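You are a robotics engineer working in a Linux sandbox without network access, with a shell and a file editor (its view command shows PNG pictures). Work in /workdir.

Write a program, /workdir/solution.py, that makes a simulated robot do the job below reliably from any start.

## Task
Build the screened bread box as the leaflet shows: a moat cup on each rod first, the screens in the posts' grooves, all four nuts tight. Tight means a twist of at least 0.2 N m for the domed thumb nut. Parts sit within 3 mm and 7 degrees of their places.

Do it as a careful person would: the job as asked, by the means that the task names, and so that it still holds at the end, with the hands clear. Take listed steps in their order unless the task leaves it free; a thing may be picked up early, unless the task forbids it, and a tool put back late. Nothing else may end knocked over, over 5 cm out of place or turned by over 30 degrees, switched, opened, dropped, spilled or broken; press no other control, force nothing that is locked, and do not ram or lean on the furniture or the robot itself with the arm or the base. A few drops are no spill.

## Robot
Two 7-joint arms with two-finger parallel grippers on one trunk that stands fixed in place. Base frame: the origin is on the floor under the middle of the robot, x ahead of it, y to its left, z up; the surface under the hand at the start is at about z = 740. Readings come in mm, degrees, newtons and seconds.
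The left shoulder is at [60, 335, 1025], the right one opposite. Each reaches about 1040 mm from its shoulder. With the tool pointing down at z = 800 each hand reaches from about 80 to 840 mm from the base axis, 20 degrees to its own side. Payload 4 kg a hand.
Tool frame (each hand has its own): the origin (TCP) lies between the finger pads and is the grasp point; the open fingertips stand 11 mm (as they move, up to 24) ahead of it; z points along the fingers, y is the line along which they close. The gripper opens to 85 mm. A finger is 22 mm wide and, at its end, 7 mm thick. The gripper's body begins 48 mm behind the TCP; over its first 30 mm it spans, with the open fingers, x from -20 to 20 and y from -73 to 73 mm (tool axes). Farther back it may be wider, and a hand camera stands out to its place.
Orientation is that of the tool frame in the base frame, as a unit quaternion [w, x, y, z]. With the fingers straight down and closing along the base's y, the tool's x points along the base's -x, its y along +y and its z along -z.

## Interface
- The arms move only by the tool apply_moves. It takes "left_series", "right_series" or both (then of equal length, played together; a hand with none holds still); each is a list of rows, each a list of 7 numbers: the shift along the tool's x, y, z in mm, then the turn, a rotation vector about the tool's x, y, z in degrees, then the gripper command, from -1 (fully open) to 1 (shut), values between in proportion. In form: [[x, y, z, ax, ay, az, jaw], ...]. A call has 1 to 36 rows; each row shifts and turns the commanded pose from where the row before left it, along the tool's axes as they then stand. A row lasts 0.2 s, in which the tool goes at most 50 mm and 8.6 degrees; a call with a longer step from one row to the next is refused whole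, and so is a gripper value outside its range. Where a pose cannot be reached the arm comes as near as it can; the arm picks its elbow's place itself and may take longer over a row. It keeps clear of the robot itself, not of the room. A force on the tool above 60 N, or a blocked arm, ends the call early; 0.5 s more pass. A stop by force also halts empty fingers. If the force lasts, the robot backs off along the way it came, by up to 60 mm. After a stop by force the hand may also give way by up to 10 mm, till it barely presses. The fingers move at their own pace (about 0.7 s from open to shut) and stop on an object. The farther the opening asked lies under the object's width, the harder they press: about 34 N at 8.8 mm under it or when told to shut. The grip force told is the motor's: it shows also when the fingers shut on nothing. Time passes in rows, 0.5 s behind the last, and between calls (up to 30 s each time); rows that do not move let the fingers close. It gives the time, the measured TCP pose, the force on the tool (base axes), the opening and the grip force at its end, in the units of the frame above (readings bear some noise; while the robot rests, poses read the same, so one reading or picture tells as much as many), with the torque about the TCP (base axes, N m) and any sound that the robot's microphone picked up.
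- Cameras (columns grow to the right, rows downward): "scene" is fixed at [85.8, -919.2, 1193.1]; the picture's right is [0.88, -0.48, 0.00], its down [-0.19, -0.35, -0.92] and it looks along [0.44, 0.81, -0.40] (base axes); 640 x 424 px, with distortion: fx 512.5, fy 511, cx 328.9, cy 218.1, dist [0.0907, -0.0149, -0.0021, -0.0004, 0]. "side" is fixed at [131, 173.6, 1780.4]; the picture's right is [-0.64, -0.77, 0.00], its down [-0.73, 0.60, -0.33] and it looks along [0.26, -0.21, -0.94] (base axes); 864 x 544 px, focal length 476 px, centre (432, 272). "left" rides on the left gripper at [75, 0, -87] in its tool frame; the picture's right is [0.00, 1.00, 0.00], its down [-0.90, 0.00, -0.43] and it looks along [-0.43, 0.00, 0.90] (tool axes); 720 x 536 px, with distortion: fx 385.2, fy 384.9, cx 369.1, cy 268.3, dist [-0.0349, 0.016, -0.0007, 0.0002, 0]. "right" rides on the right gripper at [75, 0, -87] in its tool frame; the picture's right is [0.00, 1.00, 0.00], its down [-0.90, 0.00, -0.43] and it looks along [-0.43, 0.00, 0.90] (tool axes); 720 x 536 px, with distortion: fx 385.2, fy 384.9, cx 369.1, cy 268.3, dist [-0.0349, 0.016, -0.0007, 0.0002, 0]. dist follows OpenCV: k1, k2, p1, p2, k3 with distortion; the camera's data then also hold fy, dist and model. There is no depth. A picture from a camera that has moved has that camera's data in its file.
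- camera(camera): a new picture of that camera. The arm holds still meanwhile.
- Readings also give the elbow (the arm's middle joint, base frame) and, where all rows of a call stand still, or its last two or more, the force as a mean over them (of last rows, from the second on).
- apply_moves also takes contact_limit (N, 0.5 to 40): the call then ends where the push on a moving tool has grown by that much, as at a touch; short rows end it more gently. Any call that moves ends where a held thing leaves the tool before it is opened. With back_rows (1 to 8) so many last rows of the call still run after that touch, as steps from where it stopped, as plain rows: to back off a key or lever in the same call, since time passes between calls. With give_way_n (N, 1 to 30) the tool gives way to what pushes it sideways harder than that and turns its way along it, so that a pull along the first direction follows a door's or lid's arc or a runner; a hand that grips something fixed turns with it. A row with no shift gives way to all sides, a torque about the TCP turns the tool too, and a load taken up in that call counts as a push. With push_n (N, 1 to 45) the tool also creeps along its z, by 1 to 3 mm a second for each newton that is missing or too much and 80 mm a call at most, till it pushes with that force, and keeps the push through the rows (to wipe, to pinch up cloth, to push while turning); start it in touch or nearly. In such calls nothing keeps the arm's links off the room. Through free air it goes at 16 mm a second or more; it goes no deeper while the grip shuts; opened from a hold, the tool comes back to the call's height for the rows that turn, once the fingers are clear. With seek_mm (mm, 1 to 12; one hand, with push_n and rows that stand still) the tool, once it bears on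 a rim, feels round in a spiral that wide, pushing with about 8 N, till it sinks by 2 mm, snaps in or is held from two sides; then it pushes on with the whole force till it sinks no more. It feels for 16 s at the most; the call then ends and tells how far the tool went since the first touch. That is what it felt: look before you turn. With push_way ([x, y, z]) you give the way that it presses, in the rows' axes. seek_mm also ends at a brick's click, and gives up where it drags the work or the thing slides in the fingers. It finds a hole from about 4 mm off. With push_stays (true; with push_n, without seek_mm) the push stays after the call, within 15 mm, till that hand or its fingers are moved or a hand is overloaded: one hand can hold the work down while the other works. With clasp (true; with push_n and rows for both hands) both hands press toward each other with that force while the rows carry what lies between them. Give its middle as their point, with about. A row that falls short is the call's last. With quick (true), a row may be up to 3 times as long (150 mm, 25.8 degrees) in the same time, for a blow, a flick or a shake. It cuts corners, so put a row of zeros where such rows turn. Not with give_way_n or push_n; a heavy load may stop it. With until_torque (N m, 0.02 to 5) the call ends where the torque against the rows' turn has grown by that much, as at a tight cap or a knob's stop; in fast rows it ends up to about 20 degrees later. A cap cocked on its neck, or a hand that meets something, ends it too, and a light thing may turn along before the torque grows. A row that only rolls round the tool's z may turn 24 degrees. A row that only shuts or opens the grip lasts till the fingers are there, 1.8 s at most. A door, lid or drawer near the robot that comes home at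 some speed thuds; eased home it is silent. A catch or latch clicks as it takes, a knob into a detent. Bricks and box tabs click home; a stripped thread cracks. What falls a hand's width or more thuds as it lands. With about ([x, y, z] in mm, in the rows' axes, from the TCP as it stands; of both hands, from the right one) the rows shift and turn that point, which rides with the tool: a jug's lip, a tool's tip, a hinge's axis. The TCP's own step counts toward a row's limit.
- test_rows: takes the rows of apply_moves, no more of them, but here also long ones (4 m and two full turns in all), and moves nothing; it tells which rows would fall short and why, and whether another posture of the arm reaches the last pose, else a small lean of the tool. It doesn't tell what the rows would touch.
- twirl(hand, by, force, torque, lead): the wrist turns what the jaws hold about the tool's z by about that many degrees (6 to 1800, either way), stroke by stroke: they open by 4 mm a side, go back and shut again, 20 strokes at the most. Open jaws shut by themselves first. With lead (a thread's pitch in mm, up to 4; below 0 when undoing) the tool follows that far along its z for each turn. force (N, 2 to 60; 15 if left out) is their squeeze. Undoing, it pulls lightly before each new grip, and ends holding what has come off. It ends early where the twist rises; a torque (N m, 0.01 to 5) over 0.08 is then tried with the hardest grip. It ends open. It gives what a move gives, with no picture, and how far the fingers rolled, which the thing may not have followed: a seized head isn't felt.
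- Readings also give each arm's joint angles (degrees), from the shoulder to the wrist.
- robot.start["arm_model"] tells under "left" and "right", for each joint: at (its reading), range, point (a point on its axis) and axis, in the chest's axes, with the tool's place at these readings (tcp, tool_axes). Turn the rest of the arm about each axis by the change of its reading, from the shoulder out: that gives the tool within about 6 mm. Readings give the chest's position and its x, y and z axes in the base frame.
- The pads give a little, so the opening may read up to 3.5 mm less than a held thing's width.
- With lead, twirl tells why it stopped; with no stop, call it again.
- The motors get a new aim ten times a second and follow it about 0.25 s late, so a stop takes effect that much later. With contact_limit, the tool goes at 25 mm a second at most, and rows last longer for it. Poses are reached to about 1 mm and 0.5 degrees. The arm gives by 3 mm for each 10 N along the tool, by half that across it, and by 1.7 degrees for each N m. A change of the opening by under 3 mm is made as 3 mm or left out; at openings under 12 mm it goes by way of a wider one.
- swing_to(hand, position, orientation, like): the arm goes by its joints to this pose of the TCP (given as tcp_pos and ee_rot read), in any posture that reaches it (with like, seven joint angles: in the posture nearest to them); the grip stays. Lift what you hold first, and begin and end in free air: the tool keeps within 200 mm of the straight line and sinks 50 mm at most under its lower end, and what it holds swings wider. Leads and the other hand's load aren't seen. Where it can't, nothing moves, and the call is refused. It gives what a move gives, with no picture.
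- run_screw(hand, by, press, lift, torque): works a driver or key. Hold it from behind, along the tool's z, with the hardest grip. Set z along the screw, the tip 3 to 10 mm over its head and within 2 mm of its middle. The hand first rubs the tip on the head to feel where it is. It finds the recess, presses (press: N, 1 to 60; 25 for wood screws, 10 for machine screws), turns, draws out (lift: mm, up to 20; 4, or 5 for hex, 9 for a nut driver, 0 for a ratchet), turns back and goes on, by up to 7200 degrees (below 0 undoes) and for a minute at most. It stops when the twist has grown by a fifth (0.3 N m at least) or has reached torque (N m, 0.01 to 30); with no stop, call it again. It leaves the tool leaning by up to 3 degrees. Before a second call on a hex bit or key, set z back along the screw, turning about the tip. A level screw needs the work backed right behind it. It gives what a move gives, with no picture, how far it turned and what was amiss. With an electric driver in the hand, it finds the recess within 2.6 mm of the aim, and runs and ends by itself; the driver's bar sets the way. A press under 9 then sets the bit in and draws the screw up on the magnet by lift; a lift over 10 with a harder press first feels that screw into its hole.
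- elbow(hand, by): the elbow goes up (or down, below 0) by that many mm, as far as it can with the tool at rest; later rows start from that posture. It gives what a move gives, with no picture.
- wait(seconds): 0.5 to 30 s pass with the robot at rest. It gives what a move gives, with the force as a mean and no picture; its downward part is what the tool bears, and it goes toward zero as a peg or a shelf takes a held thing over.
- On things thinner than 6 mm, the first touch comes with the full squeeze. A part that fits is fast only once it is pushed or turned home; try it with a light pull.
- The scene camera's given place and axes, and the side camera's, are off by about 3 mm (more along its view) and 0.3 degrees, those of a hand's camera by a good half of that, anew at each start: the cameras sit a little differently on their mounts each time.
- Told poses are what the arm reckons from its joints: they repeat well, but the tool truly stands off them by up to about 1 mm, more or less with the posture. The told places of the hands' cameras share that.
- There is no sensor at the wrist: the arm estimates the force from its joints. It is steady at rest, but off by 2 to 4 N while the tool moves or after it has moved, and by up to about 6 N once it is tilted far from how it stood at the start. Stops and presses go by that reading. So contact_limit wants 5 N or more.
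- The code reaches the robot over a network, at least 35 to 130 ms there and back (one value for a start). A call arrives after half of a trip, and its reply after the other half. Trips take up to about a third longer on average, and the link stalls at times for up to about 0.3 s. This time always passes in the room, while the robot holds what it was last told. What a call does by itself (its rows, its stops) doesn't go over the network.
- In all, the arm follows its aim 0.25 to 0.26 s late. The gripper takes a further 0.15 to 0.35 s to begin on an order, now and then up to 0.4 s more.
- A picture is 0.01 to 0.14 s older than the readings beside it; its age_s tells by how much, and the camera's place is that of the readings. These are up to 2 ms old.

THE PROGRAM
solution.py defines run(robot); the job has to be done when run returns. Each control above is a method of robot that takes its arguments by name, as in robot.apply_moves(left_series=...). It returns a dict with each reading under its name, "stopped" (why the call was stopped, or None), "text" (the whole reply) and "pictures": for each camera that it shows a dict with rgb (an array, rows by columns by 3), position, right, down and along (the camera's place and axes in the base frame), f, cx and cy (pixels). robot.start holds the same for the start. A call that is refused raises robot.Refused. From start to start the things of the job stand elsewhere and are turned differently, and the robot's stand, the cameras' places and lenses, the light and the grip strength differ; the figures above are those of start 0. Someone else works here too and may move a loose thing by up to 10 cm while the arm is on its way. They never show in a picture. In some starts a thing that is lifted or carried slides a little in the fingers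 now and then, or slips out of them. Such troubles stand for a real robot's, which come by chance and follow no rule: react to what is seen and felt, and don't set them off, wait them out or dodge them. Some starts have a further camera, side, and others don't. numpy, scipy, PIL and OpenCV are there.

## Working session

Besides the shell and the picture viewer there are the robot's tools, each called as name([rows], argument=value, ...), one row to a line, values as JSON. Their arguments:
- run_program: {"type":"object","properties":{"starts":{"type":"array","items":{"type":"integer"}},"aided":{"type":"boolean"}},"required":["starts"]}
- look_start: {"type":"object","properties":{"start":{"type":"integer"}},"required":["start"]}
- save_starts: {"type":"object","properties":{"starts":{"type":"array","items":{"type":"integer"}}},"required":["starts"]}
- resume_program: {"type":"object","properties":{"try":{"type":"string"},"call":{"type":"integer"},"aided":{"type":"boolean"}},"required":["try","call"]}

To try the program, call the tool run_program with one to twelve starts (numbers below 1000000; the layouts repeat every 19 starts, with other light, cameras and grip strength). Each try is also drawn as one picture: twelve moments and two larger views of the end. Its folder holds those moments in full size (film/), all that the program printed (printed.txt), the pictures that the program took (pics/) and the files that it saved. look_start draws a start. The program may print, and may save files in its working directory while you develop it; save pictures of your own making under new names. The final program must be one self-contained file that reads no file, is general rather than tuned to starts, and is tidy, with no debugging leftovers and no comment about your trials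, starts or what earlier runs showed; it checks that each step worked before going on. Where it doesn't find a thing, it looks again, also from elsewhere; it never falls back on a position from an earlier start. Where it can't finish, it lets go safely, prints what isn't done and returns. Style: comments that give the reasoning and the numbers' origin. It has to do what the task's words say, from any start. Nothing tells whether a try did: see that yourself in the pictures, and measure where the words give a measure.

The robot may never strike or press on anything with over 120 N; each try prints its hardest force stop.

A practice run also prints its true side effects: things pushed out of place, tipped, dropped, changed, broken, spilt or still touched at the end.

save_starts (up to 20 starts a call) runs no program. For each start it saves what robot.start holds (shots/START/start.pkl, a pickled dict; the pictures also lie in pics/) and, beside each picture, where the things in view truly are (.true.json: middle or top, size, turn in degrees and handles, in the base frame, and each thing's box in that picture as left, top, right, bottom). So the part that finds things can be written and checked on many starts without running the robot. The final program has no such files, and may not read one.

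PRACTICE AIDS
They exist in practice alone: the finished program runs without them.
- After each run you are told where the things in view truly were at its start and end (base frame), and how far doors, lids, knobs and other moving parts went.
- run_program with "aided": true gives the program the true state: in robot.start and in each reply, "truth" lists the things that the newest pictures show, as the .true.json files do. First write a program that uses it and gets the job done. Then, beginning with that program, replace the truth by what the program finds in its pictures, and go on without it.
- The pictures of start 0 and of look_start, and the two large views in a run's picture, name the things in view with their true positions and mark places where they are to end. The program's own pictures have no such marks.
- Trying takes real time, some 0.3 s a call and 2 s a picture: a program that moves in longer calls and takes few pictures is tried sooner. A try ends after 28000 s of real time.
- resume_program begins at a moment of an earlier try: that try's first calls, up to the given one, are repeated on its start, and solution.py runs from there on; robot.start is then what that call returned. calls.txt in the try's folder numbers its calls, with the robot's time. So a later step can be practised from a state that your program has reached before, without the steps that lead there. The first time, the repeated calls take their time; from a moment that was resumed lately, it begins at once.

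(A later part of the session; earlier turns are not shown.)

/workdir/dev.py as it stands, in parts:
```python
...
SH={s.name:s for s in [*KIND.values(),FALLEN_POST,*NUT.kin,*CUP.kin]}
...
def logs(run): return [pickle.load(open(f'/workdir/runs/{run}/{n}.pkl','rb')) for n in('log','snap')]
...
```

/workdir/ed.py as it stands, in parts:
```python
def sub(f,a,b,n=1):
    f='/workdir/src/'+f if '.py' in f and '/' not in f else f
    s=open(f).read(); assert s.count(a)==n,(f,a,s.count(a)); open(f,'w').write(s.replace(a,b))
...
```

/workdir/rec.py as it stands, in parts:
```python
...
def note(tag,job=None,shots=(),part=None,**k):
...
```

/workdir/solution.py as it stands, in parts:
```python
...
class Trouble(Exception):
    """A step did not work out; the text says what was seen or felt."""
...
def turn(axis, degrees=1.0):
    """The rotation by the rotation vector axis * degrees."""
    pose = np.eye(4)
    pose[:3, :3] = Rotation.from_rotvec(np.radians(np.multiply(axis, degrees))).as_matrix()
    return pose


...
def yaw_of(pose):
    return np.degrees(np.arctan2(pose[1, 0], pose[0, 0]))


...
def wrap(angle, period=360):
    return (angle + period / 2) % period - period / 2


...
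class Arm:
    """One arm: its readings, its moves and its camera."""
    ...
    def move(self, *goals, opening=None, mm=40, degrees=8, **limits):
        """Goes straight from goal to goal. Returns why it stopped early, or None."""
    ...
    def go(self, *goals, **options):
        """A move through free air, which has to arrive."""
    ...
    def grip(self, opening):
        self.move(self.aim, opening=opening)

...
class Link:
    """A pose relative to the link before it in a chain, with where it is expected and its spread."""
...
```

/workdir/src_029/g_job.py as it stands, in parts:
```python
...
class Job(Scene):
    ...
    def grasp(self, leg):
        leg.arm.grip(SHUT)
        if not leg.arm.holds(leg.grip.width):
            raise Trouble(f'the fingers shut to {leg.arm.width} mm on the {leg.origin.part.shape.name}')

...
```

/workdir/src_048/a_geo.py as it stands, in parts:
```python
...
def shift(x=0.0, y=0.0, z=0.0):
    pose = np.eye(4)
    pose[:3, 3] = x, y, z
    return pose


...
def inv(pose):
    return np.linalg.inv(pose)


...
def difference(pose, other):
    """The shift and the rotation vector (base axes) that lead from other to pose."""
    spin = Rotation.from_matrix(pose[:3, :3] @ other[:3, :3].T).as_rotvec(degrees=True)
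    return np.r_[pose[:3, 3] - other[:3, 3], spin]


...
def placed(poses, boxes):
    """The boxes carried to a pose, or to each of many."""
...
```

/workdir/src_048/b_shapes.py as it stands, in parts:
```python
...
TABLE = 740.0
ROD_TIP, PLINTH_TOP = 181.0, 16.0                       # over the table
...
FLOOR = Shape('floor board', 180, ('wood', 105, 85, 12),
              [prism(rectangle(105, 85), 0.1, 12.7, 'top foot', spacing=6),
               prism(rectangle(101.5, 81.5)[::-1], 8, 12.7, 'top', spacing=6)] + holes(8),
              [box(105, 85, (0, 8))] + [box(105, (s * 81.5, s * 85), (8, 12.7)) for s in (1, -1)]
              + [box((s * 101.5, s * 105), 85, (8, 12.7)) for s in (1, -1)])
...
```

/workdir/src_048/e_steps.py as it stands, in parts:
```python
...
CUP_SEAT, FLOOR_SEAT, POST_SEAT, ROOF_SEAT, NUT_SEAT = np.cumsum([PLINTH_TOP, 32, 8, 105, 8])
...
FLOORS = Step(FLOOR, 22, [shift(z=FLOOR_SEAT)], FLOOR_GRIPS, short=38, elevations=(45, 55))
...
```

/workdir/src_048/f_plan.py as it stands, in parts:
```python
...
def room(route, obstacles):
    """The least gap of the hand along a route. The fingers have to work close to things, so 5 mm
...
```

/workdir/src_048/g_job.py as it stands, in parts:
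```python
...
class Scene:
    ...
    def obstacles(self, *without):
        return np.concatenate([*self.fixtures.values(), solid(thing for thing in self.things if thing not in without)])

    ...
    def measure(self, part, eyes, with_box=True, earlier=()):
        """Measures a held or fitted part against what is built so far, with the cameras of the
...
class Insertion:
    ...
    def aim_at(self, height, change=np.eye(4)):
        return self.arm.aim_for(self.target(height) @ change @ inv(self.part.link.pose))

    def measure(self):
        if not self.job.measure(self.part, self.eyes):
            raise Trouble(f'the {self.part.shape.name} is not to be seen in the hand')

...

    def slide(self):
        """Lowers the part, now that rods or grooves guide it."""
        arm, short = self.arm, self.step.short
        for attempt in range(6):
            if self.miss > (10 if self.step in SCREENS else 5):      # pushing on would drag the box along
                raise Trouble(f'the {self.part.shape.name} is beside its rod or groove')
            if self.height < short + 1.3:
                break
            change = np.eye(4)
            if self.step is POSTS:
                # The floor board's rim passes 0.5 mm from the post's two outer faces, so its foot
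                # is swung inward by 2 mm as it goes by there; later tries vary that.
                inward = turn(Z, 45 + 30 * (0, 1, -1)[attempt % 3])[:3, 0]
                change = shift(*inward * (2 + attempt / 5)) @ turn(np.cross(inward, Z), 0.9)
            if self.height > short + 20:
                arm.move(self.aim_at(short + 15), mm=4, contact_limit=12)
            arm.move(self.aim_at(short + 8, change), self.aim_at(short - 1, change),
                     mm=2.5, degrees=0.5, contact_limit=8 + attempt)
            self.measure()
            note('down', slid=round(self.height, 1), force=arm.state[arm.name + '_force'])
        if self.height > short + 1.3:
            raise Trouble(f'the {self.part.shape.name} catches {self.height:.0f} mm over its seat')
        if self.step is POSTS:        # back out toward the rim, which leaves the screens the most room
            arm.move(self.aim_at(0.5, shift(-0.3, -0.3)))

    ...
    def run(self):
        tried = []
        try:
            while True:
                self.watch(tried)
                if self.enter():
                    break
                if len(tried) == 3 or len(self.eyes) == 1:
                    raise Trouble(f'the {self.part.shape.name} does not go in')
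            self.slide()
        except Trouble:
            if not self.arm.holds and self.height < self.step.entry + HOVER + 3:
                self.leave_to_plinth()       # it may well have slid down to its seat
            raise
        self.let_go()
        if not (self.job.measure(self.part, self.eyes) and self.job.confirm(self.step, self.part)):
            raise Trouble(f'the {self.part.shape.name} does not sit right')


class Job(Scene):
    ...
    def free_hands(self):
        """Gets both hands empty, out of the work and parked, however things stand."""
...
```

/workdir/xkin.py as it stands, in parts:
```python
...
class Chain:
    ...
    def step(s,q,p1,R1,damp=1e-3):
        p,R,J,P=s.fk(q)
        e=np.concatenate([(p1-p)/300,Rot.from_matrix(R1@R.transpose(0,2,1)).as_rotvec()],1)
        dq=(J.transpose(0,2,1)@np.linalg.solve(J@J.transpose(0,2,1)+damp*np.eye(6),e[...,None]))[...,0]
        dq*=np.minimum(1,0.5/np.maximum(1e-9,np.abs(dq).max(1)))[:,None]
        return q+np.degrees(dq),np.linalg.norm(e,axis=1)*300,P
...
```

```bash
cd /workdir; cat src/c_arm.py; cat mk.sh; ls runs | tail -3; cat ed.py
```

```text
# ------------------------------------------------------------------ the robot

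CAMERA = frame((75, 0, -87), Y, np.array([-0.4309, 0, 0.9024]))   # in the tool frame, as told
HOME = np.array([-25.0, 12, 0, 80, 0, 88, 0])   # joints: hand high, drawn in, off to its own side
SHUT, FULL_OPENING = 0.0, 85.0
TOOL_SPREAD = np.diag([0.6] * 3 + [0.08] * 3)     # told: poses are off by up to about 1 mm
MOUNT_SPREAD = np.diag([2.0] * 3 + [0.25] * 3)    # told: a good half of 3 mm and 0.3 degrees
TRUNK, NECK = box((-200, 110), 230, (0, 1000)), box((-150, 50), 50, (1000, 1800))


def fingertip(opening):
    """How far the fingertips stand ahead of the TCP. They swing on 57 mm links: the told
    11 mm when open, 24 mm when nearly shut."""
    return np.sqrt(57 ** 2 - (opening / 2 - 5.4) ** 2) - 32.7


def finger_boxes(opening):
    tip, half = fingertip(opening), opening / 2
    boxes = []
    for s in 1, -1:
        boxes += [box(11, (s * half, s * (half + 7)), (tip - 37, tip)),
                  box(11, (s * half, s * (half + 12)), (tip - 37, tip - 8))]
    return np.array(boxes)


def linkage_boxes(opening):
    """Knuckles and finger links: told sizes, and outlines measured in pictures of the hand."""
    tip, half, knuckle = fingertip(opening), opening / 2, 63 + opening / 8.5
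    boxes = [box(20, knuckle, (-78, -56)), box(20, knuckle - 8, (-56, -48))]
    for s in 1, -1:
        boxes += [box(19, (s * (half + 1), s * (half + 22)), (tip - 56, tip - 37)),
                  beam((0, s * (half + 22), tip - 45), (0, s * (knuckle - 6), -55), 14, 8)]
    return np.array(boxes)


BODY = np.array([box(38, 38, (-170, -78)), box(44, 44, (-350, -170)),               # gripper, wrist
                 box((62, 106), 16, (-115, -76)), box((38, 75), 16, (-128, -98)),   # camera, bracket
                 box((-53, -28), 18, (-120, -78)), box((0, 85), 45, (-170, -133))])  # plug, housing


def hand_boxes(opening):
    return np.concatenate([finger_boxes(opening), linkage_boxes(opening), BODY])


class Chain:
    """The joints of one arm, reckoned for many postures at once."""

    def __init__(self, model, chest):
        self.at = np.array(model['at'], float)
        self.range = np.array(model['range'], float)
        self.points = moved(chest, np.array(model['point'], float))
        self.axes = unit(np.array(model['axis'], float)) @ chest[:3, :3].T
        x, _, z = np.array(model['tool_axes'], float)
        self.tool = chest @ frame(model['tcp'], x, z)

    def forward(self, joints):
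        """The tool's poses, and the points and axes of the joints."""
        angles = np.radians(joints - self.at)[:, :, None, None]
        pose = np.tile(np.eye(4), (len(joints), 1, 1))
        points, axes = np.empty((2, len(joints), 7, 3))
        for k, (point, axis) in enumerate(zip(self.points, self.axes)):
            points[:, k] = pose[:, :3, :3] @ point + pose[:, :3, 3]
            axes[:, k] = pose[:, :3, :3] @ axis
            cross = np.cross(np.eye(3), axis)
            pose[:, :3, :3] = pose[:, :3, :3] @ (np.eye(3) + np.sin(angles[:, k]) * cross
                                                 + (1 - np.cos(angles[:, k])) * (cross @ cross))
            pose[:, :3, 3] = points[:, k] - pose[:, :3, :3] @ point
        return pose @ self.tool, points, axes

    def toward(self, joints, goal, damping=1e-3):
        """One least-motion step toward the goal, which is how the arm's own controller moves,
        and the miss before it (mm; a radian counts as 300 mm)."""
        pose, points, axes = self.forward(joints)
        spin = Rotation.from_matrix(goal[:3, :3] @ pose[:, :3, :3].transpose(0, 2, 1)).as_rotvec()
        miss = np.concatenate([(goal[:3, 3] - pose[:, :3, 3]) / 300, spin], 1)
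        columns = np.concatenate([np.cross(axes, pose[:, None, :3, 3] - points) / 300, axes], 2)
        square = columns.transpose(0, 2, 1) @ columns + damping * np.eye(6)
        step = (columns @ np.linalg.solve(square, miss[..., None]))[..., 0]
        step /= np.maximum(1, 2 * abs(step).max(1, keepdims=True))
        return joints + np.degrees(step), 300 * np.linalg.norm(miss, axis=1)

    def ease(self, joints):
        """Degrees left to the nearest joint limit, or to the upright upper arm, near which
        the shoulder would have to spin."""
        room = np.minimum(joints - self.range[:, 0], self.range[:, 1] - joints).min(-1)
        return np.minimum(room, joints[..., 1] + 3)

    def postures(self, goal):
        """A spread of postures for a pose, with shoulder and wrist bent the same way as at
        home, so that a swing between any two needs no flip."""
        low, high = (-100, 10, -130, 60, -90, 40, -170), (70, 80, 130, 110, 90, 100, 170)
        joints = np.random.default_rng(0).uniform(low, high, (70, 7))
        for damping in [3e-2] * 10 + [1e-4] * 10:
            joints, miss = self.toward(joints, goal, damping)
        joints = wrap(joints)
        return joints[(miss < 1) & (self.ease(joints) > 3) & (joints[:, 5] > 0) & (abs(joints[:, 0]) < 125)]

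    def follow(self, joints, poses):
        """The postures that the arm would pass along the poses, and the least ease on the way."""
        trace, ease = [], self.ease(joints)
        for goal in poses:
            for _ in range(3):
                joints, miss = self.toward(joints, goal)
            ease = np.minimum(ease, np.where(miss < 2, self.ease(joints), -miss))
            trace.append(joints)
        return np.array(trace), ease

    def links(self, joints):
        """Forearm and upper arm (its outer two thirds) as boxes 90 mm thick."""
        _, points, _ = self.forward(joints)
        shoulder, elbow, wrist = points[:, 1], points[:, 3], points[:, 5]
        return np.stack([beam(elbow, wrist, 45, 45), beam((2 * shoulder + elbow) / 3, elbow, 45, 45)], 1)


class Arm:
    """One arm: its readings, its moves and its camera."""

    def __init__(self, robot, name, state):
        self.robot, self.name, self.state = robot, name, state
        x, _, z = np.array(state['chest axes'], float)
        self.chain = Chain(state['arm_model'][name], frame(state['chest position'], x, z))
        self.side = 1 if name == 'left' else -1
        self.aim = self.pose             # where the present command holds the tool, on average
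        self.opening = self.width        # the commanded opening
        self.grasped = 0.0               # the thickness of what was last grasped
        self.link = self.last_seen = Link(self.pose, TOOL_SPREAD)   # the true pose, as pictures tell it
        self.mount = Link(CAMERA, MOUNT_SPREAD)
        self.other = None
        # The room that the parked arm takes, with 30 mm to spare.
        self.parked = np.concatenate([placed(self.chain.forward(HOME[None])[0][0], hand_boxes(FULL_OPENING)),
                                      self.chain.links(HOME[None])[0]])
        self.parked[:, 4] += 30

    @property
    def pose(self):
        w, x, y, z = self.state[self.name + '_ee_rot']
        pose = shift(*self.state[self.name + '_tcp_pos'])
        pose[:3, :3] = Rotation.from_quat([x, y, z, w]).as_matrix()
        return pose

    @property
    def joints(self):
        return np.array(self.state[self.name + '_joint angles'], float)

    @property
    def width(self):
        return min(self.state[self.name + '_width'], FULL_OPENING)

    def boxes(self):
        return np.concatenate([placed(self.link.pose, hand_boxes(self.width)),
                               self.chain.links(self.joints[None])[0]])

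    @property
    def holds(self):
        """Whether what was last grasped is between the shut fingers; the pads give a little."""
        return self.opening == SHUT and -3.5 < self.width - self.grasped < 2.5

    def call(self, control, **arguments):
        before, reply = self.pose, getattr(self.robot, control)(**arguments)
        self.state.update(reply)
        self.link = Link(self.link.pose @ inv(before) @ self.pose, TOOL_SPREAD)
        return reply['stopped']

    def look(self):
        picture = self.robot.camera(camera=self.name)['pictures'][self.name]
        # The camera's place is told more finely than the tool's.
        told, last = frame(picture['position'], picture['right'], picture['along']) @ inv(CAMERA), self.last_seen
        self.link = self.last_seen = Link(told, TOOL_SPREAD)
        if np.linalg.norm(difference(told, last.expected)) < 40:     # near by, it is off by the same
            self.link.pose = last.pose @ inv(last.expected) @ told
        return Shot(picture, self)

    def aim_for(self, pose):
        """What to command so that the tool truly comes to a pose near by."""
        return self.pose @ inv(self.link.pose) @ pose

    def move(self, *goals, opening=None, mm=40, degrees=8, **limits):
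        """Goes straight from goal to goal. Returns why it stopped early, or None."""
        if opening is not None:
            self.opening = opening
        poses = [self.aim]
        for goal in goals:
            poses += steps(poses[-1], goal, mm, degrees)
        rows = [[*map(float, difference(inv(a) @ b, np.eye(4))), 1 - 2 * float(self.opening) / FULL_OPENING]
                for a, b in zip(poses, poses[1:])]
        for first in range(0, len(rows), 36):
            stopped = self.call('apply_moves', **{self.name + '_series': rows[first:first + 36]}, **limits)
            if stopped:
                self.aim = self.pose
                if 'line' in stopped:    # the commanded pose stays on the rows' line
                    fine = [p for a, b in zip(poses, poses[1:]) for p in steps(a, b, 0.2, 0.2)]
                    self.aim = fine[nearest(fine, self.aim)]
                return stopped
        arrived = np.linalg.norm(difference(self.pose, poses[-1])) < 6
        self.aim = poses[-1] if arrived else self.pose
        return None

    def go(self, *goals, **options):
        """A move through free air, which has to arrive."""
        stopped = self.move(*goals, **options)
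        miss = difference(self.pose, goals[-1])
        if stopped or np.linalg.norm(miss[:3]) > 6 or np.linalg.norm(miss[3:]) > 3:
            raise Trouble(f'the {self.name} hand did not arrive: {stopped or miss.round(1)}')
        # Each move ends about 0.4 mm off at random; a miss well beyond that is there to stay.
        self.aim = nudged(goals[-1], miss * np.where(abs(miss) > 1.3, 1, 0.3))

    def follow(self, route, force):
        """Goes slowly along a route close to things. A touch of that force is trouble."""
        for pose, opening in route:
            self.go(pose, opening=opening, mm=8, degrees=2, contact_limit=force)

    def touch(self, *goals, mm=2.5):
        """Goes slowly till it meets something. The reading of the force is rough enough to stop
        a free move now and then, so a stop has to come twice."""
        return self.move(*goals, mm=mm, contact_limit=6) and self.move(goals[-1], mm=mm, contact_limit=6)

    def grip(self, opening):
        self.move(self.aim, opening=opening)

    def grasp(self, part, thickness):
        self.grip(SHUT)
        self.grasped = thickness
        if not self.holds:
            raise Trouble(f'the fingers shut to {self.width} mm on the {part.shape.name}')

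    def feel(self):
        """Feels round on a rim for the hole, and pushes down into it."""
        self.call('apply_moves', **{self.name + '_series': [[0, 0, 0, 0, 0, 0, 1]] * 3},
                  push_n=8, seek_mm=3, push_way=(-self.pose[2, :3]).tolist())
        self.aim = self.pose

    def swing(self, joints):
        """Goes by the joints to a posture; in two halves where the whole swing is refused."""
        goal = self.chain.forward(joints[None])[0][0]
        x, y, z, w = map(float, Rotation.from_matrix(goal[:3, :3]).as_quat())
        try:
            stopped = self.call('swing_to', hand=self.name, position=goal[:3, 3].tolist(),
                                orientation=[w, x, y, z], like=joints.tolist())
        except self.robot.Refused as refusal:
            if abs(joints - self.joints).max() < 25:
                raise Trouble(f'the {self.name} arm cannot swing: {refusal}')
            self.swing((self.joints + joints) / 2)
            return self.swing(joints)
        self.aim = self.pose if stopped else goal
        if stopped:
            raise Trouble(f'the {self.name} arm was stopped in a swing: {stopped}')
cat src/*.py "$@" rec.py > solution.py
048_start95
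048_start96
048_start97
def sub(f,a,b,n=1):
    f='/workdir/src/'+f if '.py' in f and '/' not in f else f
    s=open(f).read(); assert s.count(a)==n,(f,a,s.count(a)); open(f,'w').write(s.replace(a,b))
def between(f,a,b,new):
    f='/workdir/src/'+f; s=open(f).read(); i=s.index(a); j=s.index(b,i+1) if b else len(s); open(f,'w').write(s[:i]+new+s[j:])
```

```bash
cd /workdir; ls runs/048_start92 | head; cat runs/048_start92/printed.txt; cat calls.py; cat roomstat.py | head -50; cat mkres.py; cat plain.py
```

```text
calls.txt
film
film.png
pics
printed.txt
solution.py
Trouble: the long screen is not where it was.
Trouble: there is no way for a long screen to its seat.
Trouble: there is no way for a long screen to its seat.
Trouble: there is no way for a long screen to its seat.
Trouble: there is no way for a long screen to its seat.
Trouble: there is no way for a long screen to its seat.
Trouble: there is no way for a long screen to its seat.
Trouble: there is no way for a long screen to its seat.
Trouble: there is no way for a long screen to its seat.
Trouble: there is no way for a long screen to its seat.
Not done: 2 x long screen to fit, 2 x short screen to fit, 1 x roof to fit, 4 x nut to fit, 4 x nut to tighten.
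import pickle,sys,numpy as np
from scipy.spatial.transform import Rotation as R
np.set_printoptions(suppress=True,linewidth=220,precision=1)
L=pickle.load(open(f'runs/{sys.argv[1]}/log.pkl','rb')); a,b=int(sys.argv[2]),int(sys.argv[3]); st={}
for i,(n,k,r) in enumerate(L[:b+1]):
    st.update(r)
    if i<a or n=='camera': continue
    h=k.get('hand') or ('left' if 'left_series' in k else 'right'); w,x,y,z=st[h+'_ee_rot']; M=R.from_quat([x,y,z,w]).as_matrix()
    print(i,n[:5],h[0],len(k.get(h+'_series',[])),{a:b for a,b in k.items() if a in('contact_limit','until_torque','seek_mm')} or '',np.array(st[h+'_tcp_pos']),f'yaw{np.degrees(np.arctan2(-M[1,0],-M[0,0])):.0f} w{st[h+"_width"]}',np.array(st[h+'_force']).round(),*([np.array(st[h+'_joint angles']).round()] if len(sys.argv)>4 else []),(r.get('stopped') or r.get('refused') or '')[:60],'|'.join(l[:110] for l in r.get('text','').splitlines() if not l.startswith(('clock','left','right','chest','stopped'))))
from dev import *
import re
rows=[]
for d in sorted(glob.glob('runs/03[03]_*')+glob.glob('runs/047_*')):
    run=d[5:]; L,S=logs(run); calls={int(l.split()[0]) for l in open(d+'/notes.txt') if ' line miss' in l}
    for s in S:
        if s['tag']!='measure' or s['call'] not in calls or s['part'] is None: continue
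        n,p,c=s['things'][s['part']]
        if c not in('left','right'): continue
        step=[x for x in LEAFLET if x.shape.name==n][0]; tool=s['tools'][c=='right']
        ob=np.concatenate([*s['fixtures'].values()]+[placed(q,SH[m].boxes) for k,(m,q,_) in enumerate(s['things']) if k!=s['part']])
        drop=p[2,3]-(TABLE+step.seats[0][2,3]+step.short)
        P=along([tool,shift(z=-drop)@tool],10,8)
        g=clearance(placed(P,BODY),ob,60).min()
        e=s['expected'][s['part']] if 'expected' in s else None
        tn=difference(p,tool@e) if e is not None else np.zeros(6)
        rows.append((n,run[:3]+'_'+run[9:],s['call'],round(g),round(tn[5],1),round(np.linalg.norm(tn[3:]),1)))
for n in dict.fromkeys(r[0] for r in rows):
    R=[r for r in rows if r[0]==n]; print(n,len(R),'least gaps',[(r[1],r[3]) for r in sorted(R,key=lambda r:r[3])[:5]],'turns',[(r[1],float(r[5]),r[3]) for r in sorted(R,key=lambda r:-r[5])[:5]])
"""mkres.py run:call ...: writes exp/state.py, which lets the dev build go on from those moments (and stop after the step)"""
from dev import *
DS=[]
for a in sys.argv[1:]:
    run,call=a.split(':'); call=int(call); L,S=logs(run); st={}
    for n,k,r in L[:call+1]:
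        if 'refused' not in r: st.update(r)
    st={k:v for k,v in st.items() if k not in('pictures','text','truth')}
    sn=[s for s in S if s['call']<=call][-1]
    DS.append(dict(st=st,things=[(n,p.tolist(),c) for n,p,c in sn['things']],fixtures={k:np.array(v).tolist() for k,v in sn['fixtures'].items()},mounts=[m.tolist() for m in sn['mounts']]))
open('exp/state.py','w').write('\n_DS='+repr(json.loads(json.dumps(DS)))+'''
_init=Job.__init__
class _Done(Exception): pass
def _resume(job,robot):
    _D=min(_DS,key=lambda d:sum(np.linalg.norm(np.subtract(d['st'][k],robot.start[k])) for k in('left_tcp_pos','right_tcp_pos') if k in robot.start)+abs(d['st']['clock']-robot.start['clock'])/20)
    robot.start={**_D['st'],**robot.start}; robot.log[0]=('start',{},robot._slim(robot.start)); _init(job,robot)
    SH={s.name:s for s in [PLINTH,FALLEN_POST]+NUT.kin+CUP.kin+[x.shape for x in LEAFLET]}
    job.fixtures={k:np.array(v) for k,v in _D['fixtures'].items()}
    for a,m in zip(job.arms,_D['mounts']): a.mount=Link(np.array(m),MOUNT_SPREAD/6)
    for n,p,c in _D['things']:
        t=Thing(SH[n],np.array(p),sliding(SH[n],2,2))
        if c in('left','right'): continue
        job.things.append(t)
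        if n=='plinth': job.plinth=t
        elif c=='plinth':
            t.carrier=job.plinth; t.link=Link(inv(job.plinth.pose)@np.array(p),spread_of(2,2))
            job.confirm([x for x in LEAFLET if x.shape is t.shape][0],t)
    if len(job.seated[SHORT_SCREENS])==2 and any(t.shape is ROOF for t in job.built()): job.squared=list(job.seated[POSTS].values())
    del _NOTES[:]; job.begun=True
    step=[s for s in LEAFLET if len(job.seated[s])<len(s.seats)][0]; fit_part=job.fit_part; survey=job.survey; count=itertools.count()
    def fit_(s):
        fit_part(s)
        if len(job.seated[step])==len(step.seats): job.free_hands(); raise _Done('step done')
    def survey_():
        if next(count)>6: raise _Done('too many surveys')
        return survey()
    job.fit_part,job.survey=fit_,survey_
Job.__init__=_resume
''')
"""Shots from the pictures of a run that has no log"""
from dev import *
def pics(run): return [f for f in sorted(glob.glob(f'/workdir/runs/{run}/pics/*.png'),key=lambda f:int(f.split('/')[-1].split('_')[0])) if '/000_' not in f]
MOUNTS={c:Link(CAMERA,MOUNT_SPREAD) for c in('left','right')}
def shot_of(f,opening=60):
    p=json.load(open(f[:-3]+'json')); s=Shot.__new__(Shot); s.focal=np.array([p['f'],p['fy']]); s.centre=np.array([p['cx'],p['cy']]); s.distortion=p['dist']
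    tool=frame(p['position'],p['right'],p['along'])@inv(CAMERA)
    s.tools={}; s.links=[Link(tool,TOOL_SPREAD),MOUNTS['left' if 'left' in f[-10:] else 'right']]; s.arms=placed(tool,hand_boxes(opening)[:-len(BODY)]); s.rgb=cv2.imread(f)[:,:,::-1].copy()
    s.light=cv2.GaussianBlur((s.rgb.astype(np.float32)/255)**2.2,(0,0),0.6); s.file=f; return s
```

```bash
cd /workdir; head -3 runs/048_start92/calls.txt | cut -c1-300; grep -n "" runs/048_start92/calls.txt | sed -n 150,260p | cut -c1-170; sed -n 1,60p rec.py
```

```text
1 2.4 s apply_moves
2 3.8 s apply_moves
3 12.4 s swing_to
150:150 343.3 s camera
151:151 343.3 s camera
152:152 345.8 s apply_moves
153:153 345.9 s camera
154:154 346.0 s camera
155:155 349.1 s apply_moves
156:156 349.2 s camera
157:157 349.3 s camera
158:158 357.2 s apply_moves
159:159 359.2 s apply_moves
160:160 359.3 s camera
161:161 359.4 s camera
162:162 361.1 s apply_moves
163:163 363.5 s apply_moves
164:164 365.0 s apply_moves
165:165 365.1 s camera
166:166 365.2 s camera
167:167 392.0 s swing_to
168:168 396.9 s swing_to
169:169 400.1 s swing_to
170:170 401.8 s apply_moves
171:171 401.8 s camera
172:172 403.2 s apply_moves
173:173 406.5 s apply_moves
174:174 408.6 s apply_moves
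175:175 409.8 s apply_moves
176:176 411.4 s apply_moves
177:177 412.7 s apply_moves
178:178 413.9 s apply_moves
179:179 415.8 s apply_moves
180:180 417.1 s apply_moves
181:181 418.5 s apply_moves
182:182 418.6 s camera
183:183 422.3 s apply_moves
184:184 426.9 s swing_to
185:185 428.1 s apply_moves
186:186 428.1 s camera
187:187 429.1 s apply_moves
188:188 429.2 s camera
189:189 429.3 s camera
190:190 431.2 s apply_moves
191:191 434.3 s apply_moves
192:192 435.7 s apply_moves
193:193 436.9 s apply_moves
194:194 439.8 s apply_moves
195:195 444.1 s swing_to
196:196 444.2 s camera
197:197 447.8 s apply_moves
198:198 454.9 s swing_to
199:199 455.6 s apply_moves
200:200 455.7 s camera
201:201 456.7 s apply_moves
202:202 456.8 s camera
203:203 456.8 s camera
204:204 458.2 s apply_moves
205:205 461.1 s apply_moves
206:206 462.5 s apply_moves
207:207 463.8 s apply_moves
208:208 466.8 s apply_moves
209:209 474.4 s swing_to
210:210 474.4 s camera
211:211 478.2 s apply_moves
212:212 484.0 s swing_to
213:213 484.0 s camera
214:214 484.1 s camera
215:215 487.8 s apply_moves
216:216 487.9 s camera
217:217 487.9 s camera
218:218 492.4 s apply_moves
219:219 492.5 s camera
220:220 492.6 s camera
221:221 500.4 s apply_moves
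222:222 501.2 s apply_moves
223:223 501.2 s camera
224:224 501.3 s camera
225:225 505.9 s apply_moves
226:226 508.6 s apply_moves
227:227 508.6 s camera
228:228 508.7 s camera
229:229 511.8 s apply_moves
230:230 513.8 s apply_moves
231:231 513.8 s camera
232:232 513.9 s camera
233:233 516.6 s apply_moves
234:234 518.8 s apply_moves
235:235 520.2 s apply_moves
236:236 521.5 s apply_moves
237:237 522.9 s apply_moves
238:238 525.2 s apply_moves
239:239 529.0 s apply_moves
240:240 530.0 s apply_moves
241:241 530.1 s camera
242:242 530.2 s camera
243:243 535.8 s swing_to
244:244 544.6 s swing_to
245:245 545.8 s apply_moves
246:246 545.8 s camera
247:247 547.1 s apply_moves
248:248 550.3 s apply_moves
249:249 551.5 s apply_moves
250:250 552.9 s apply_moves
251:251 554.9 s apply_moves
252:252 554.9 s camera
253:253 558.7 s apply_moves
254:254 563.1 s swing_to
255:255 563.2 s camera
256:256 563.3 s camera
257:257 566.3 s apply_moves
258:258 566.4 s camera
259:259 566.5 s camera
260:260 568.7 s apply_moves

# ---- development recorder (not part of the final program) ----
import pickle as _pk, time as _tm, traceback as _tb
np.set_printoptions(suppress=True,linewidth=200,precision=2)
_KIND={'bread box plinth':PLINTH,'rimmed floor board':FLOOR,'green roof board':ROOF,'moat cup':CUP,'grooved post':POST,'long fly screen':LONG_SCREEN,'short fly screen':SHORT_SCREEN,'domed thumb nut':NUT}
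_R=None; _NOTES=[]; _SNAP=[]
class _Rec:
    def __init__(s,r):
        s._r=r; s.start=r.start; s.Refused=r.Refused; s.log=[('start',{},s._slim(r.start))]; s.clock=0; s.npic=0
    def _slim(s,d):
        d=dict(d); d['pictures']={c:{k:v for k,v in p.items() if k!='rgb'} for c,p in d.get('pictures',{}).items()}; return d
    def __getattr__(s,n):
        f=getattr(s._r,n)
        def g(*a,**k):
            try: r=f(*a,**k)
            except s.Refused as e:
                s.log.append((n,k,{'refused':str(e)})); note('refused',n=n,why=str(e)[:100]); raise
            s.log.append((n,k,s._slim(r))); s.clock=r.get('clock',s.clock); s.npic+=n=='camera'
            if r.get('stopped') and 'as much as was asked' not in r['stopped'] and 'torque grew' not in r['stopped']: note('STOP',why=r['stopped'][:150])
            return r
        return g
def _true(shots_n,thing):
    best=None
    for n,k,r in _R.log[-shots_n:]:
        for t in r.get('truth',[]):
            if _KIND.get(t['name']) is thing.shape.whole:
                d=np.array(t['centre'])-moved(thing.pose,np.array([0,0,thing.shape.height/2]))
                if best is None or np.linalg.norm(d)<np.linalg.norm(best[0]): best=d,t
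    return best
def note(tag,job=None,shots=(),part=None,**k):
    txt=' '.join(f'{a}={b}' for a,b in k.items()).replace('np.float64','').replace('np.float32','')
    if part is not None:
        txt+=f' at={part.pose[:3,3].round(1)} tilt={tilt_of(part.pose):.1f}'
        t,p=_true(len(shots),part),_true(len(shots),job.plinth)
        if t: txt+=f' true-est={t[0][:2].round(1)} foot={t[1]["foot_top_z"][0]}'
        if p: txt+=f' plinth={p[0][:2].round(1)}'
    elif tag=='survey':
        txt+=' '.join(f"{t.shape.name[:5]}({t.pose[0,3]:.0f},{t.pose[1,3]:.0f},{yaw_of(t.pose):.0f})" for t in job.things)
    if job is not None:
        _SNAP.append(dict(tag=tag,call=len(_R.log)-1,pic=_R.npic,part=job.things.index(part) if part in job.things else None,
            things=[(t.shape.name,t.pose,getattr(t.carrier,'name',t.carrier and 'plinth')) for t in job.things],fixtures=dict(job.fixtures),expected=[t.link.expected for t in job.things],
            cams=[s.pose for s in shots],mounts=[a.mount.pose for a in job.arms],tools=[a.link.pose for a in job.arms]))
    _NOTES.append(f'{len(_R.log)-1:4d} p{_R.npic} t{_R.clock:.0f} c{_tm.process_time():.0f} {tag} {txt}')
_run=run
def run(robot):
    global _R
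    _R=r=_Rec(robot)
    try: _run(r)
    except Exception: _NOTES.append(_tb.format_exc()); print(_tb.format_exc()[-300:])
    finally:
        open('notes.txt','w').write('\n'.join(_NOTES)+'\n'); _pk.dump(r.log,open('log.pkl','wb')); _pk.dump(_SNAP,open('snap.pkl','wb'))
```

```bash
cd /workdir; cat > floorroom.py <<'E'
from dev import *
rows=[]
for d in sorted(glob.glob('runs/03[03]_*')+glob.glob('runs/047_*')):
    run=d[5:]; L,S=logs(run); calls={int(l.split()[0]) for l in open(d+'/notes.txt') if ' down height' in l}
    for s in S:
        if s['tag']!='measure' or s['call'] not in calls or s['part'] is None or 'expected' not in s: continue
        n,p,c=s['things'][s['part']]
        if c not in('left','right') or n!=FLOOR.name: continue
        tool=s['tools'][c=='right']; e=s['expected'][s['part']]
        ob=np.concatenate([*s['fixtures'].values()]+[placed(q,SH[m].boxes) for k,(m,q,_) in enumerate(s['things']) if k!=s['part']])
        drop=p[2,3]-(TABLE+FLOOR_SEAT+FLOORS.short)
        r=[room([(t,12.7),(shift(z=-drop)@t,12.7)],ob) for t in (tool,p@inv(e))]
        print(run,s['call'],np.round(r,1),difference(p,tool@e).round(1),round(p[2,3]))
print(ROD_TIP,FLOORS.entry)
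E
cat dev.py | head -20; timeout 500 python floorroom.py
```

```text
import glob,pickle,json,time,sys,os
def note(*a,**k): pass
for _f in sorted(glob.glob('/workdir/'+os.environ.get('SRC','src')+'/*.py')): exec(compile(open(_f).read(),_f,'exec'))
np.set_printoptions(suppress=True,linewidth=170,precision=2)
KIND={'bread box plinth':PLINTH,'rimmed floor board':FLOOR,'green roof board':ROOF,'moat cup':CUP,'grooved post':POST,'long fly screen':LONG_SCREEN,'short fly screen':SHORT_SCREEN,'domed thumb nut':NUT}
class Fake:
    class Refused(Exception): pass
    def camera(s,camera): return s.reply
def replay(run,model_from=None):
    """yields (index, arms, shot, truth) for each camera call of a logged run"""
    d=f'/workdir/runs/{run}'; L=pickle.load(open(d+'/log.pkl','rb'))
    st=dict(L[0][2])
    if 'arm_model' not in st: st['arm_model']=pickle.load(open('/workdir/shots/0/start.pkl','rb'))['arm_model']
    fk=Fake(); arms={n:Arm(fk,n,st) for n in('left','right')}
    arms['left'].other,arms['right'].other=arms['right'],arms['left']
    files={c:[f for f in sorted(glob.glob(f'{d}/pics/*_{c}.png'),key=lambda f:int(f.split('/')[-1].split('_')[0])) if '/000_' not in f] for c in arms}
    for i,(n,k,r) in enumerate(L):
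        if n=='camera':
            c=k['camera']
            if c not in arms: continue
030_start38 214 [12 20] [-2.3 -8.   0.5 -0.2  0.1  0.3] 903
030_start39 178 [16 18] [-0.8 -7.5  1.1 -0.7 -0.2  0.8] 922
030_start39 191 [13 20] [ 0.1 -7.4  4.2 -2.4  0.5  1.7] 905
030_start41 175 [20 20] [-2.6 -7.9  0.5 -0.1 -0.1 -0.1] 911
030_start43 233 [20 20] [-1.8 -8.4  0.2 -0.  -0.1 -0.2] 903
030_start44 178 [ 6 14] [-2.8 -8.   1.2 -0.3  0.2  0.4] 911
030_start46 214 [20 20] [-1.8 -9.5  0.3 -0.1  0.   0.3] 902
030_start47 175 [5 2] [-1.  -7.6  1.4 -0.7 -0.1  0.2] 903
030_start50 224 [7 4] [ 1.  -0.6  3.3 -0.4 -2.2  0.1] 922
030_start50 234 [13 11] [ 1.2 -1.4  2.3  0.1 -1.6 -0.5] 902
030_start52 222 [6 6] [ 4.4  1.1  3.   2.1 -0.6 -0.7] 911
030_start53 199 [3 3] [ 0.1 -7.   0.3 -0.3 -0.3 -0.5] 903
030_start55 179 [20 20] [ 0.2 -8.5  0.5 -0.  -0.5 -0.1] 909
030_start68 215 [10 11] [ 0.1 -7.1  0.3 -0.  -0.1  1.6] 902
033_start57 179 [16 20] [-4.3 -2.4  2.9 -1.6 -0.1 -1.5] 910
033_start59 180 [6 4] [-0.3 -7.   1.5 -0.8 -0.1 -0.1] 905
033_start61 250 [10 10] [-0.2 -0.3  2.3 -1.5  0.1  0.1] 910
033_start62 193 [20 20] [-1.3 -9.8  0.3 -0.2  0.1  0.3] 911
033_start64 244 [20 20] [-0.4 -0.7  2.4 -1.4 -0.2 -0.3] 910
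033_start66 194 [20 20] [-2.  -9.4  1.1 -0.6  0.1  0.2] 911
033_start67 209 [10  8] [ 1.  -1.3  1.6 -1.2 -0.1  0.2] 903
033_start70 222 [20 20] [-4.1 -7.6  1.9 -1.   0.  -0. ] 911
033_start71 225 [3 0] [ 0.5  1.7  5.2  3.3 -0.8  0.7] 907
033_start73 274 [18 -9] [-0.1  0.4 11.7 -8.   0.2 -0.1] 916
033_start74 177 [20 14] [-4.4 -8.6  4.1 -2.1 -0.3 -0. ] 908
033_start74 194 [17 20] [-4.6 -9.   6.3 -3.6 -0.3 -0. ] 923
033_start74 211 [19 20] [-3.1 -8.5  6.5 -3.7 -0.4  1. ] 923
033_start74 228 [20 20] [-1.1 -8.1  2.1 -1.2 -0.   0. ] 910
033_start74 243 [20 20] [-0.8 -8.8  1.3 -0.7 -0.1 -0.3] 904
033_start75 305 [17 15] [ 0.6  0.6  2.5 -1.2 -0.  -0.1] 909
047_start76 181 [12 20] [-1.5 -7.9  0.6 -0.1  0.   0.3] 903
047_start77 178 [16 20] [-2.8 -5.8  2.5 -1.3  0.4  0. ] 911
047_start78 216 [7 8] [-2.2 -8.3  0.1  0.3 -0.   0.1] 903
047_start79 282 [20 20] [-1.5 -7.8  2.1 -1.1  0.2 -0.4] 904
047_start80 204 [10 10] [ 1.9 -1.8  2.8 -1.8  0.2  0.4] 922
047_start80 215 [10  8] [ 1.9 -1.8  3.  -1.9  0.2  0.5] 910
047_start81 198 [20 20] [ 0.4 -7.7 -1.8  0.8  0.3  1.2] 903
047_start82 179 [ 8 12] [-2.  -8.5  1.2 -0.5  0.1 -0. ] 903
047_start83 204 [20 20] [-1.  -2.   2.7 -1.8  0.2  0. ] 911
047_start84 174 [20  9] [-8.2 -7.   5.3 -2.7  0.3 -1.5] 914
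047_start84 191 [19 20] [-5.5 -8.6  4.9 -2.8 -0.   0.1] 923
047_start84 208 [20 20] [-5.7 -8.6  4.9 -2.8 -0.1 -0. ] 923
047_start84 219 [20 20] [-6.1 -8.7  4.9 -2.8 -0.  -0.1] 923
047_start84 235 [20 20] [ 0.  -6.9  1.7 -0.9 -0.  -0.1] 910
047_start85 175 [20 13] [-5.9 -7.1  3.5 -1.9 -0.  -0.3] 908
047_start85 188 [20 13] [-2.8 -7.2  5.6 -3.   0.4 -0.2] 907
047_start86 247 [9 7] [-8.3  0.9  2.8 -1.8  0.2 -3.5] 910
047_start87 253 [7 9] [-1.2 -9.2 -0.6  0.5 -0.1  0.6] 903
181.0 133.0
```

```bash
cd /workdir; grep -n "expected" src/*.py | cut -c1-170; sed -n '/^def relocate/,/^def /p;/^class Link/,/^class Thing/p' src/d_sight.py | head -60
```

```text
src/c_arm.py:171:        if np.linalg.norm(difference(told, last.expected)) < 40:     # near by, it is off by the same
src/c_arm.py:172:            self.link.pose = last.pose @ inv(last.expected) @ told
src/d_sight.py:33:    """A pose relative to the link before it in a chain, with where it is expected and its spread."""
src/d_sight.py:36:        self.pose, self.expected, self.spread = pose, pose, spread
src/d_sight.py:284:    """A search from where the link was last seen, from where it is expected, and from any further
src/d_sight.py:286:    starts = [link.pose, *guesses] + [link.expected] * int(np.linalg.norm(difference(link.pose, link.expected)) > 2)
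src/d_sight.py:312:        back = np.concatenate([difference(inv(link.pose) @ link.expected, np.eye(4)) for link in links])
src/d_sight.py:369:    level = upright((*link.pose[:2, 3], link.expected[2, 3]), yaw_of(link.pose))
src/d_sight.py:370:    link.expected = link.pose if thing.fallen and not thing.shape.whole.round else level
src/g_job.py:19:    poses = [part.link.expected @ shift(z=-sink) for sink in np.arange(8, part.shape.height / 3, 8)]
src/g_job.py:122:            beside_rod = part.shape.round and np.linalg.norm((link.pose - link.expected)[:2, 3]) > 4
src/g_job.py:123:            link.expected = link.pose
src/g_job.py:237:            part.link.expected = part.link.pose
src/g_job.py:479:        sunk = shift(z=max((arm.link.pose @ part.link.expected - part.pose)[2, 3], 0))
class Link:
    """A pose relative to the link before it in a chain, with where it is expected and its spread."""

    def __init__(self, pose, spread):
        self.pose, self.expected, self.spread = pose, pose, spread


def chained(links):
    """The pose of each link of a chain in the base frame."""
    return list(itertools.accumulate((link.pose for link in links), np.matmul))


class Thing:
def relocate(link, things, shots, others, spread, guesses=(), enough=0.45):
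    """A search from where the link was last seen, from where it is expected, and from any further
    guesses. As long as the match is poor, it starts again from farther off."""
    starts = [link.pose, *guesses] + [link.expected] * int(np.linalg.norm(difference(link.pose, link.expected)) > 2)
    jumps = np.random.default_rng(0).normal(size=(14, 6)) @ spread.T
    farther = [link.pose @ nudged(np.eye(4), jump * min(k / 3, 2.5)) for k, jump in enumerate(jumps, 1)]
    results = []
    for link.pose in starts + farther:
        search(link, things, shots, others, spread)
        seen = sightings(things, shots, others, 3)
        views = [[each for each in seen if each.shot is shot] for shot in shots]
        score = sum(evidence(view) / np.sqrt(sum(each.share.sum() for each in view) + 9) for view in views)
        results.append((score, agreement(seen), link.pose))
        _, match, link.pose = max(results, key=lambda result: result[0])
        if len(results) >= len(starts) and match > enough:
            return


def fit(things, shots, others=(), blurs=(1.5, 1.0, 0.7)):
```

```bash
cd /workdir; cat > p1.py <<'E'
from ed import *
sub('g_job.py','''    def slide(self):
''','''    def straighten(self):
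        """A floor board that has turned in the fingers would bring the level wrist down beside its
        planned way. So on the rods it rests on the lower finger while the hand turns back."""
        arm, part, width, pose = self.arm, self.part, self.grip.width, self.part.pose
        turned = wrap(yaw_of(pose) - yaw_of(arm.link.pose @ part.link.expected))
        way_down = [(arm.aim, width), (self.aim_at(self.step.short), width)]
        if abs(turned) > 2 and room(way_down, self.job.obstacles(part)) < 8:
            note('straighten', turned=round(turned, 1), room=round(room(way_down, self.job.obstacles(part)), 1))
            tcp = shift(*arm.aim[:3, 3])
            arm.grip(width + 4)
            arm.go(tcp @ turn(Z, turned) @ inv(tcp) @ arm.aim, degrees=1)
            arm.grasp(part, width)
            part.link = Link(inv(arm.link.pose) @ pose, part.link.spread)
            self.measure()

    def slide(self):
''')
sub('g_job.py','''                    raise Trouble(f'the {self.part.shape.name} does not go in')
            self.slide()
''','''                    raise Trouble(f'the {self.part.shape.name} does not go in')
            if self.step is FLOORS:
                self.straighten()
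            self.slide()
''')
E
python p1.py
cat > exp/turned.py <<'E'

_w2s=Job.way_to_seat; _grasp=Arm.grasp; _F={'force':False}
def _way(job,step,parts,ob):
    legs=_w2s(job,step,parts,ob)
    if step is FLOORS and legs: _F['force']=len(legs)==1
    return legs
def _gr(arm,part,w):
    if part.shape is FLOOR and _F['force']:
        _F['force']=False; t=shift(*arm.aim[:3,3]); a=8 if int(abs(arm.aim[0,3]))%2 else -8
        note('FORCED',a=a); arm.move(t@turn(arm.aim[:3,1],a)@inv(t)@arm.aim,degrees=2)
    return _grasp(arm,part,w)
Job.way_to_seat,Arm.grasp=_way,_gr
class _Done(Exception): pass
_fp=Job.fit_part
def _fit(job,s):
    _fp(job,s)
    if job.seated[FLOORS]: job.free_hands(); raise _Done('floor done')
Job.fit_part=_fit
E
sh mk.sh exp/turned.py; sed -i 's/self.job.obstacles(part)) < 8:/self.job.obstacles(part)) < 80:/' solution.py; grep -n "< 80:" solution.py; python -m py_compile solution.py
```

```text
1825:        if abs(turned) > 2 and room(way_down, self.job.obstacles(part)) < 80:
```

run_program(starts=[92,82,76], aided=true)

```text
start 92: the program ran to its end; ended at 530 s after 246 calls; force stops 0; side effects: none; picture: runs/049_start92/film.png
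truly, at the start (base frame, mm): bread box plinth middle [600.0, -98.0, 831.0], turned 2.0 degrees; rimmed floor board middle [633.0, 162.0, 768.0], turned -95.0 degrees; green roof board middle [609.0, -372.0, 769.0], turned -103.0 degrees; moat cup middle [384.0, -162.0, 756.0], turned 144.0 degrees; grooved post middle [424.0, -279.0, 792.0], turned -56.0 degrees; moat cup middle [368.0, -257.0, 756.0], turned -95.0 degrees; grooved post middle [440.0, -228.0, 792.0], turned 84.0 degrees; moat cup middle [413.0, -355.0, 756.0], turned -65.0 degrees; grooved post middle [445.0, -414.0, 792.0], turned -3.0 degrees; moat cup middle [415.0, -476.0, 756.0], turned -83.0 degrees; grooved post middle [405.0, -414.0, 792.0], turned -167.0 degrees; long fly screen middle [487.0, 197.0, 798.0], turned -103.0 degrees; long fly screen middle [454.0, 205.0, 798.0], turned -103.0 degrees; short fly screen middle [421.0, 212.0, 798.0], turned -103.0 degrees; short fly screen middle [388.0, 220.0, 798.0], turned -103.0 degrees; domed thumb nut middle [393.0, 96.0, 750.0], turned 146.0 degrees
truly, at the end (base frame, mm): bread box plinth middle [601.0, -98.0, 831.0], turned 2.0 degrees; rimmed floor board middle [601.0, -99.0, 794.0], turned -178.0 degrees; green roof board middle [609.0, -372.0, 769.0], turned -103.0 degrees; moat cup middle [508.0, -32.0, 772.0], turned 147.0 degrees; grooved post middle [424.0, -279.0, 792.0], turned -56.0 degrees; moat cup middle [688.0, -24.0, 772.0], turned -95.0 degrees; grooved post middle [440.0, -228.0, 792.0], turned 84.0 degrees; moat cup middle [514.0, -172.0, 772.0], turned -110.0 degrees; grooved post middle [445.0, -414.0, 792.0], turned -3.0 degrees; moat cup middle [694.0, -164.0, 772.0], turned -82.0 degrees; grooved post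 middle [405.0, -414.0, 792.0], turned -167.0 degrees; long fly screen middle [487.0, 197.0, 798.0], turned -103.0 degrees; long fly screen middle [454.0, 205.0, 798.0], turned -103.0 degrees; short fly screen middle [421.0, 212.0, 798.0], turned -103.0 degrees; short fly screen middle [388.0, 220.0, 798.0], turned -103.0 degrees; domed thumb nut middle [393.0, 96.0, 750.0], turned 146.0 degrees
File "solution.py", line 2256, in build
    self.fit_part(step)
    ~~~~~~~~~~~~~^^^^^^
  File "solution.py", line 2305, in _fit
    if job.seated[FLOORS]: job.free_hands(); raise _Done('floor done')
                                             ^^^^^^^^^^^^^^^^^^^^^^^^^
<run_path>._Done: floor done

start 82: the program ran to its end; ended at 442 s after 212 calls; force stops 0; side effects: none; picture: runs/049_start82/film.png
truly, at the start (base frame, mm): bread box plinth middle [549.0, -41.0, 831.0], turned -99.0 degrees; rimmed floor board middle [604.0, 227.0, 768.0], turned -87.0 degrees; green roof board middle [590.0, -324.0, 769.0], turned -92.0 degrees; moat cup middle [354.0, -163.0, 756.0], turned 12.0 degrees; grooved post middle [466.0, -239.0, 792.0], turned -122.0 degrees; moat cup middle [341.0, -258.0, 756.0], turned -110.0 degrees; grooved post middle [408.0, -284.0, 792.0], turned 71.0 degrees; moat cup middle [328.0, -361.0, 756.0], turned -100.0 degrees; grooved post middle [468.0, -304.0, 792.0], turned -11.0 degrees; moat cup middle [311.0, -462.0, 756.0], turned -88.0 degrees; grooved post middle [429.0, -465.0, 792.0], turned 165.0 degrees; long fly screen middle [422.0, 268.0, 798.0], turned -73.0 degrees; long fly screen middle [389.0, 258.0, 798.0], turned -73.0 degrees; short fly screen middle [357.0, 249.0, 798.0], turned -73.0 degrees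; short fly screen middle [324.0, 239.0, 798.0], turned -73.0 degrees; domed thumb nut middle [449.0, 132.0, 750.0], turned -64.0 degrees
truly, at the end (base frame, mm): bread box plinth middle [549.0, -39.0, 831.0], turned -99.0 degrees; rimmed floor board middle [549.0, -40.0, 794.0], turned -99.0 degrees; green roof board middle [590.0, -324.0, 769.0], turned -92.0 degrees; moat cup middle [632.0, 39.0, 772.0], turned 25.0 degrees; grooved post middle [466.0, -239.0, 792.0], turned -122.0 degrees; moat cup middle [605.0, -138.0, 772.0], turned -89.0 degrees; grooved post middle [408.0, -284.0, 792.0], turned 71.0 degrees; moat cup middle [466.0, -117.0, 772.0], turned -94.0 degrees; grooved post middle [468.0, -304.0, 792.0], turned -11.0 degrees; moat cup middle [494.0, 60.0, 772.0], turned -48.0 degrees; grooved post middle [429.0, -465.0, 792.0], turned 165.0 degrees; long fly screen middle [422.0, 268.0, 798.0], turned -73.0 degrees; long fly screen middle [389.0, 258.0, 798.0], turned -73.0 degrees; short fly screen middle [357.0, 249.0, 798.0], turned -73.0 degrees; short fly screen middle [324.0, 239.0, 798.0], turned -73.0 degrees; domed thumb nut middle [449.0, 132.0, 750.0], turned -64.0 degrees
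File "solution.py", line 2256, in build
    self.fit_part(step)
    ~~~~~~~~~~~~~^^^^^^
  File "solution.py", line 2305, in _fit
    if job.seated[FLOORS]: job.free_hands(); raise _Done('floor done')
                                             ^^^^^^^^^^^^^^^^^^^^^^^^^
<run_path>._Done: floor done

start 76: the program ran to its end; ended at 456 s after 208 calls; force stops 0; side effects: none; picture: runs/049_start76/film.png
truly, at the start (base frame, mm): bread box plinth middle [510.0, -40.0, 831.0], turned -90.0 degrees; rimmed floor board middle [541.0, 231.0, 768.0], turned -94.0 degrees; green roof board middle [501.0, -295.0, 769.0], turned -81.0 degrees; moat cup middle [293.0, -211.0, 756.0], turned -91.0 degrees; grooved post middle [371.0, -141.0, 792.0], turned -62.0 degrees; moat cup middle [285.0, -281.0, 756.0], turned -95.0 degrees; grooved post middle [354.0, -276.0, 792.0], turned 65.0 degrees; moat cup middle [300.0, -391.0, 756.0], turned -90.0 degrees; grooved post middle [315.0, -335.0, 792.0], turned 7.0 degrees; moat cup middle [355.0, -477.0, 756.0], turned 70.0 degrees; grooved post middle [504.0, -446.0, 792.0], turned -178.0 degrees; long fly screen middle [383.0, 245.0, 798.0], turned -105.0 degrees; long fly screen middle [350.0, 254.0, 798.0], turned -105.0 degrees; short fly screen middle [317.0, 263.0, 798.0], turned -105.0 degrees; short fly screen middle [284.0, 271.0, 798.0], turned -105.0 degrees; domed thumb nut middle [348.0, -10.0, 750.0], turned -51.0 degrees
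truly, at the end (base frame, mm): bread box plinth middle [511.0, -40.0, 831.0], turned -90.0 degrees; rimmed floor board middle [511.0, -41.0, 794.0], turned -90.0 degrees; green roof board middle [501.0, -295.0, 769.0], turned -81.0 degrees; moat cup middle [441.0, 51.0, 772.0], turned -124.0 degrees; grooved post middle [371.0, -141.0, 792.0], turned -62.0 degrees; moat cup middle [581.0, 50.0, 772.0], turned -80.0 degrees; grooved post middle [354.0, -276.0, 792.0], turned 65.0 degrees; moat cup middle [441.0, -129.0, 772.0], turned -94.0 degrees; grooved post middle [315.0, -335.0, 792.0], turned 7.0 degrees; moat cup middle [580.0, -130.0, 772.0], turned 71.0 degrees; grooved post middle [504.0, -446.0, 792.0], turned -178.0 degrees; long fly screen middle [383.0, 245.0, 798.0], turned -105.0 degrees; long fly screen middle [350.0, 254.0, 798.0], turned -105.0 degrees; short fly screen middle [317.0, 263.0, 798.0], turned -105.0 degrees; short fly screen middle [284.0, 271.0, 798.0], turned -105.0 degrees; domed thumb nut middle [348.0, -10.0, 750.0], turned -51.0 degrees
File "solution.py", line 2256, in build
    self.fit_part(step)
    ~~~~~~~~~~~~~^^^^^^
  File "solution.py", line 2305, in _fit
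    if job.seated[FLOORS]: job.free_hands(); raise _Done('floor done')
                                             ^^^^^^^^^^^^^^^^^^^^^^^^^
<run_path>._Done: floor done
```

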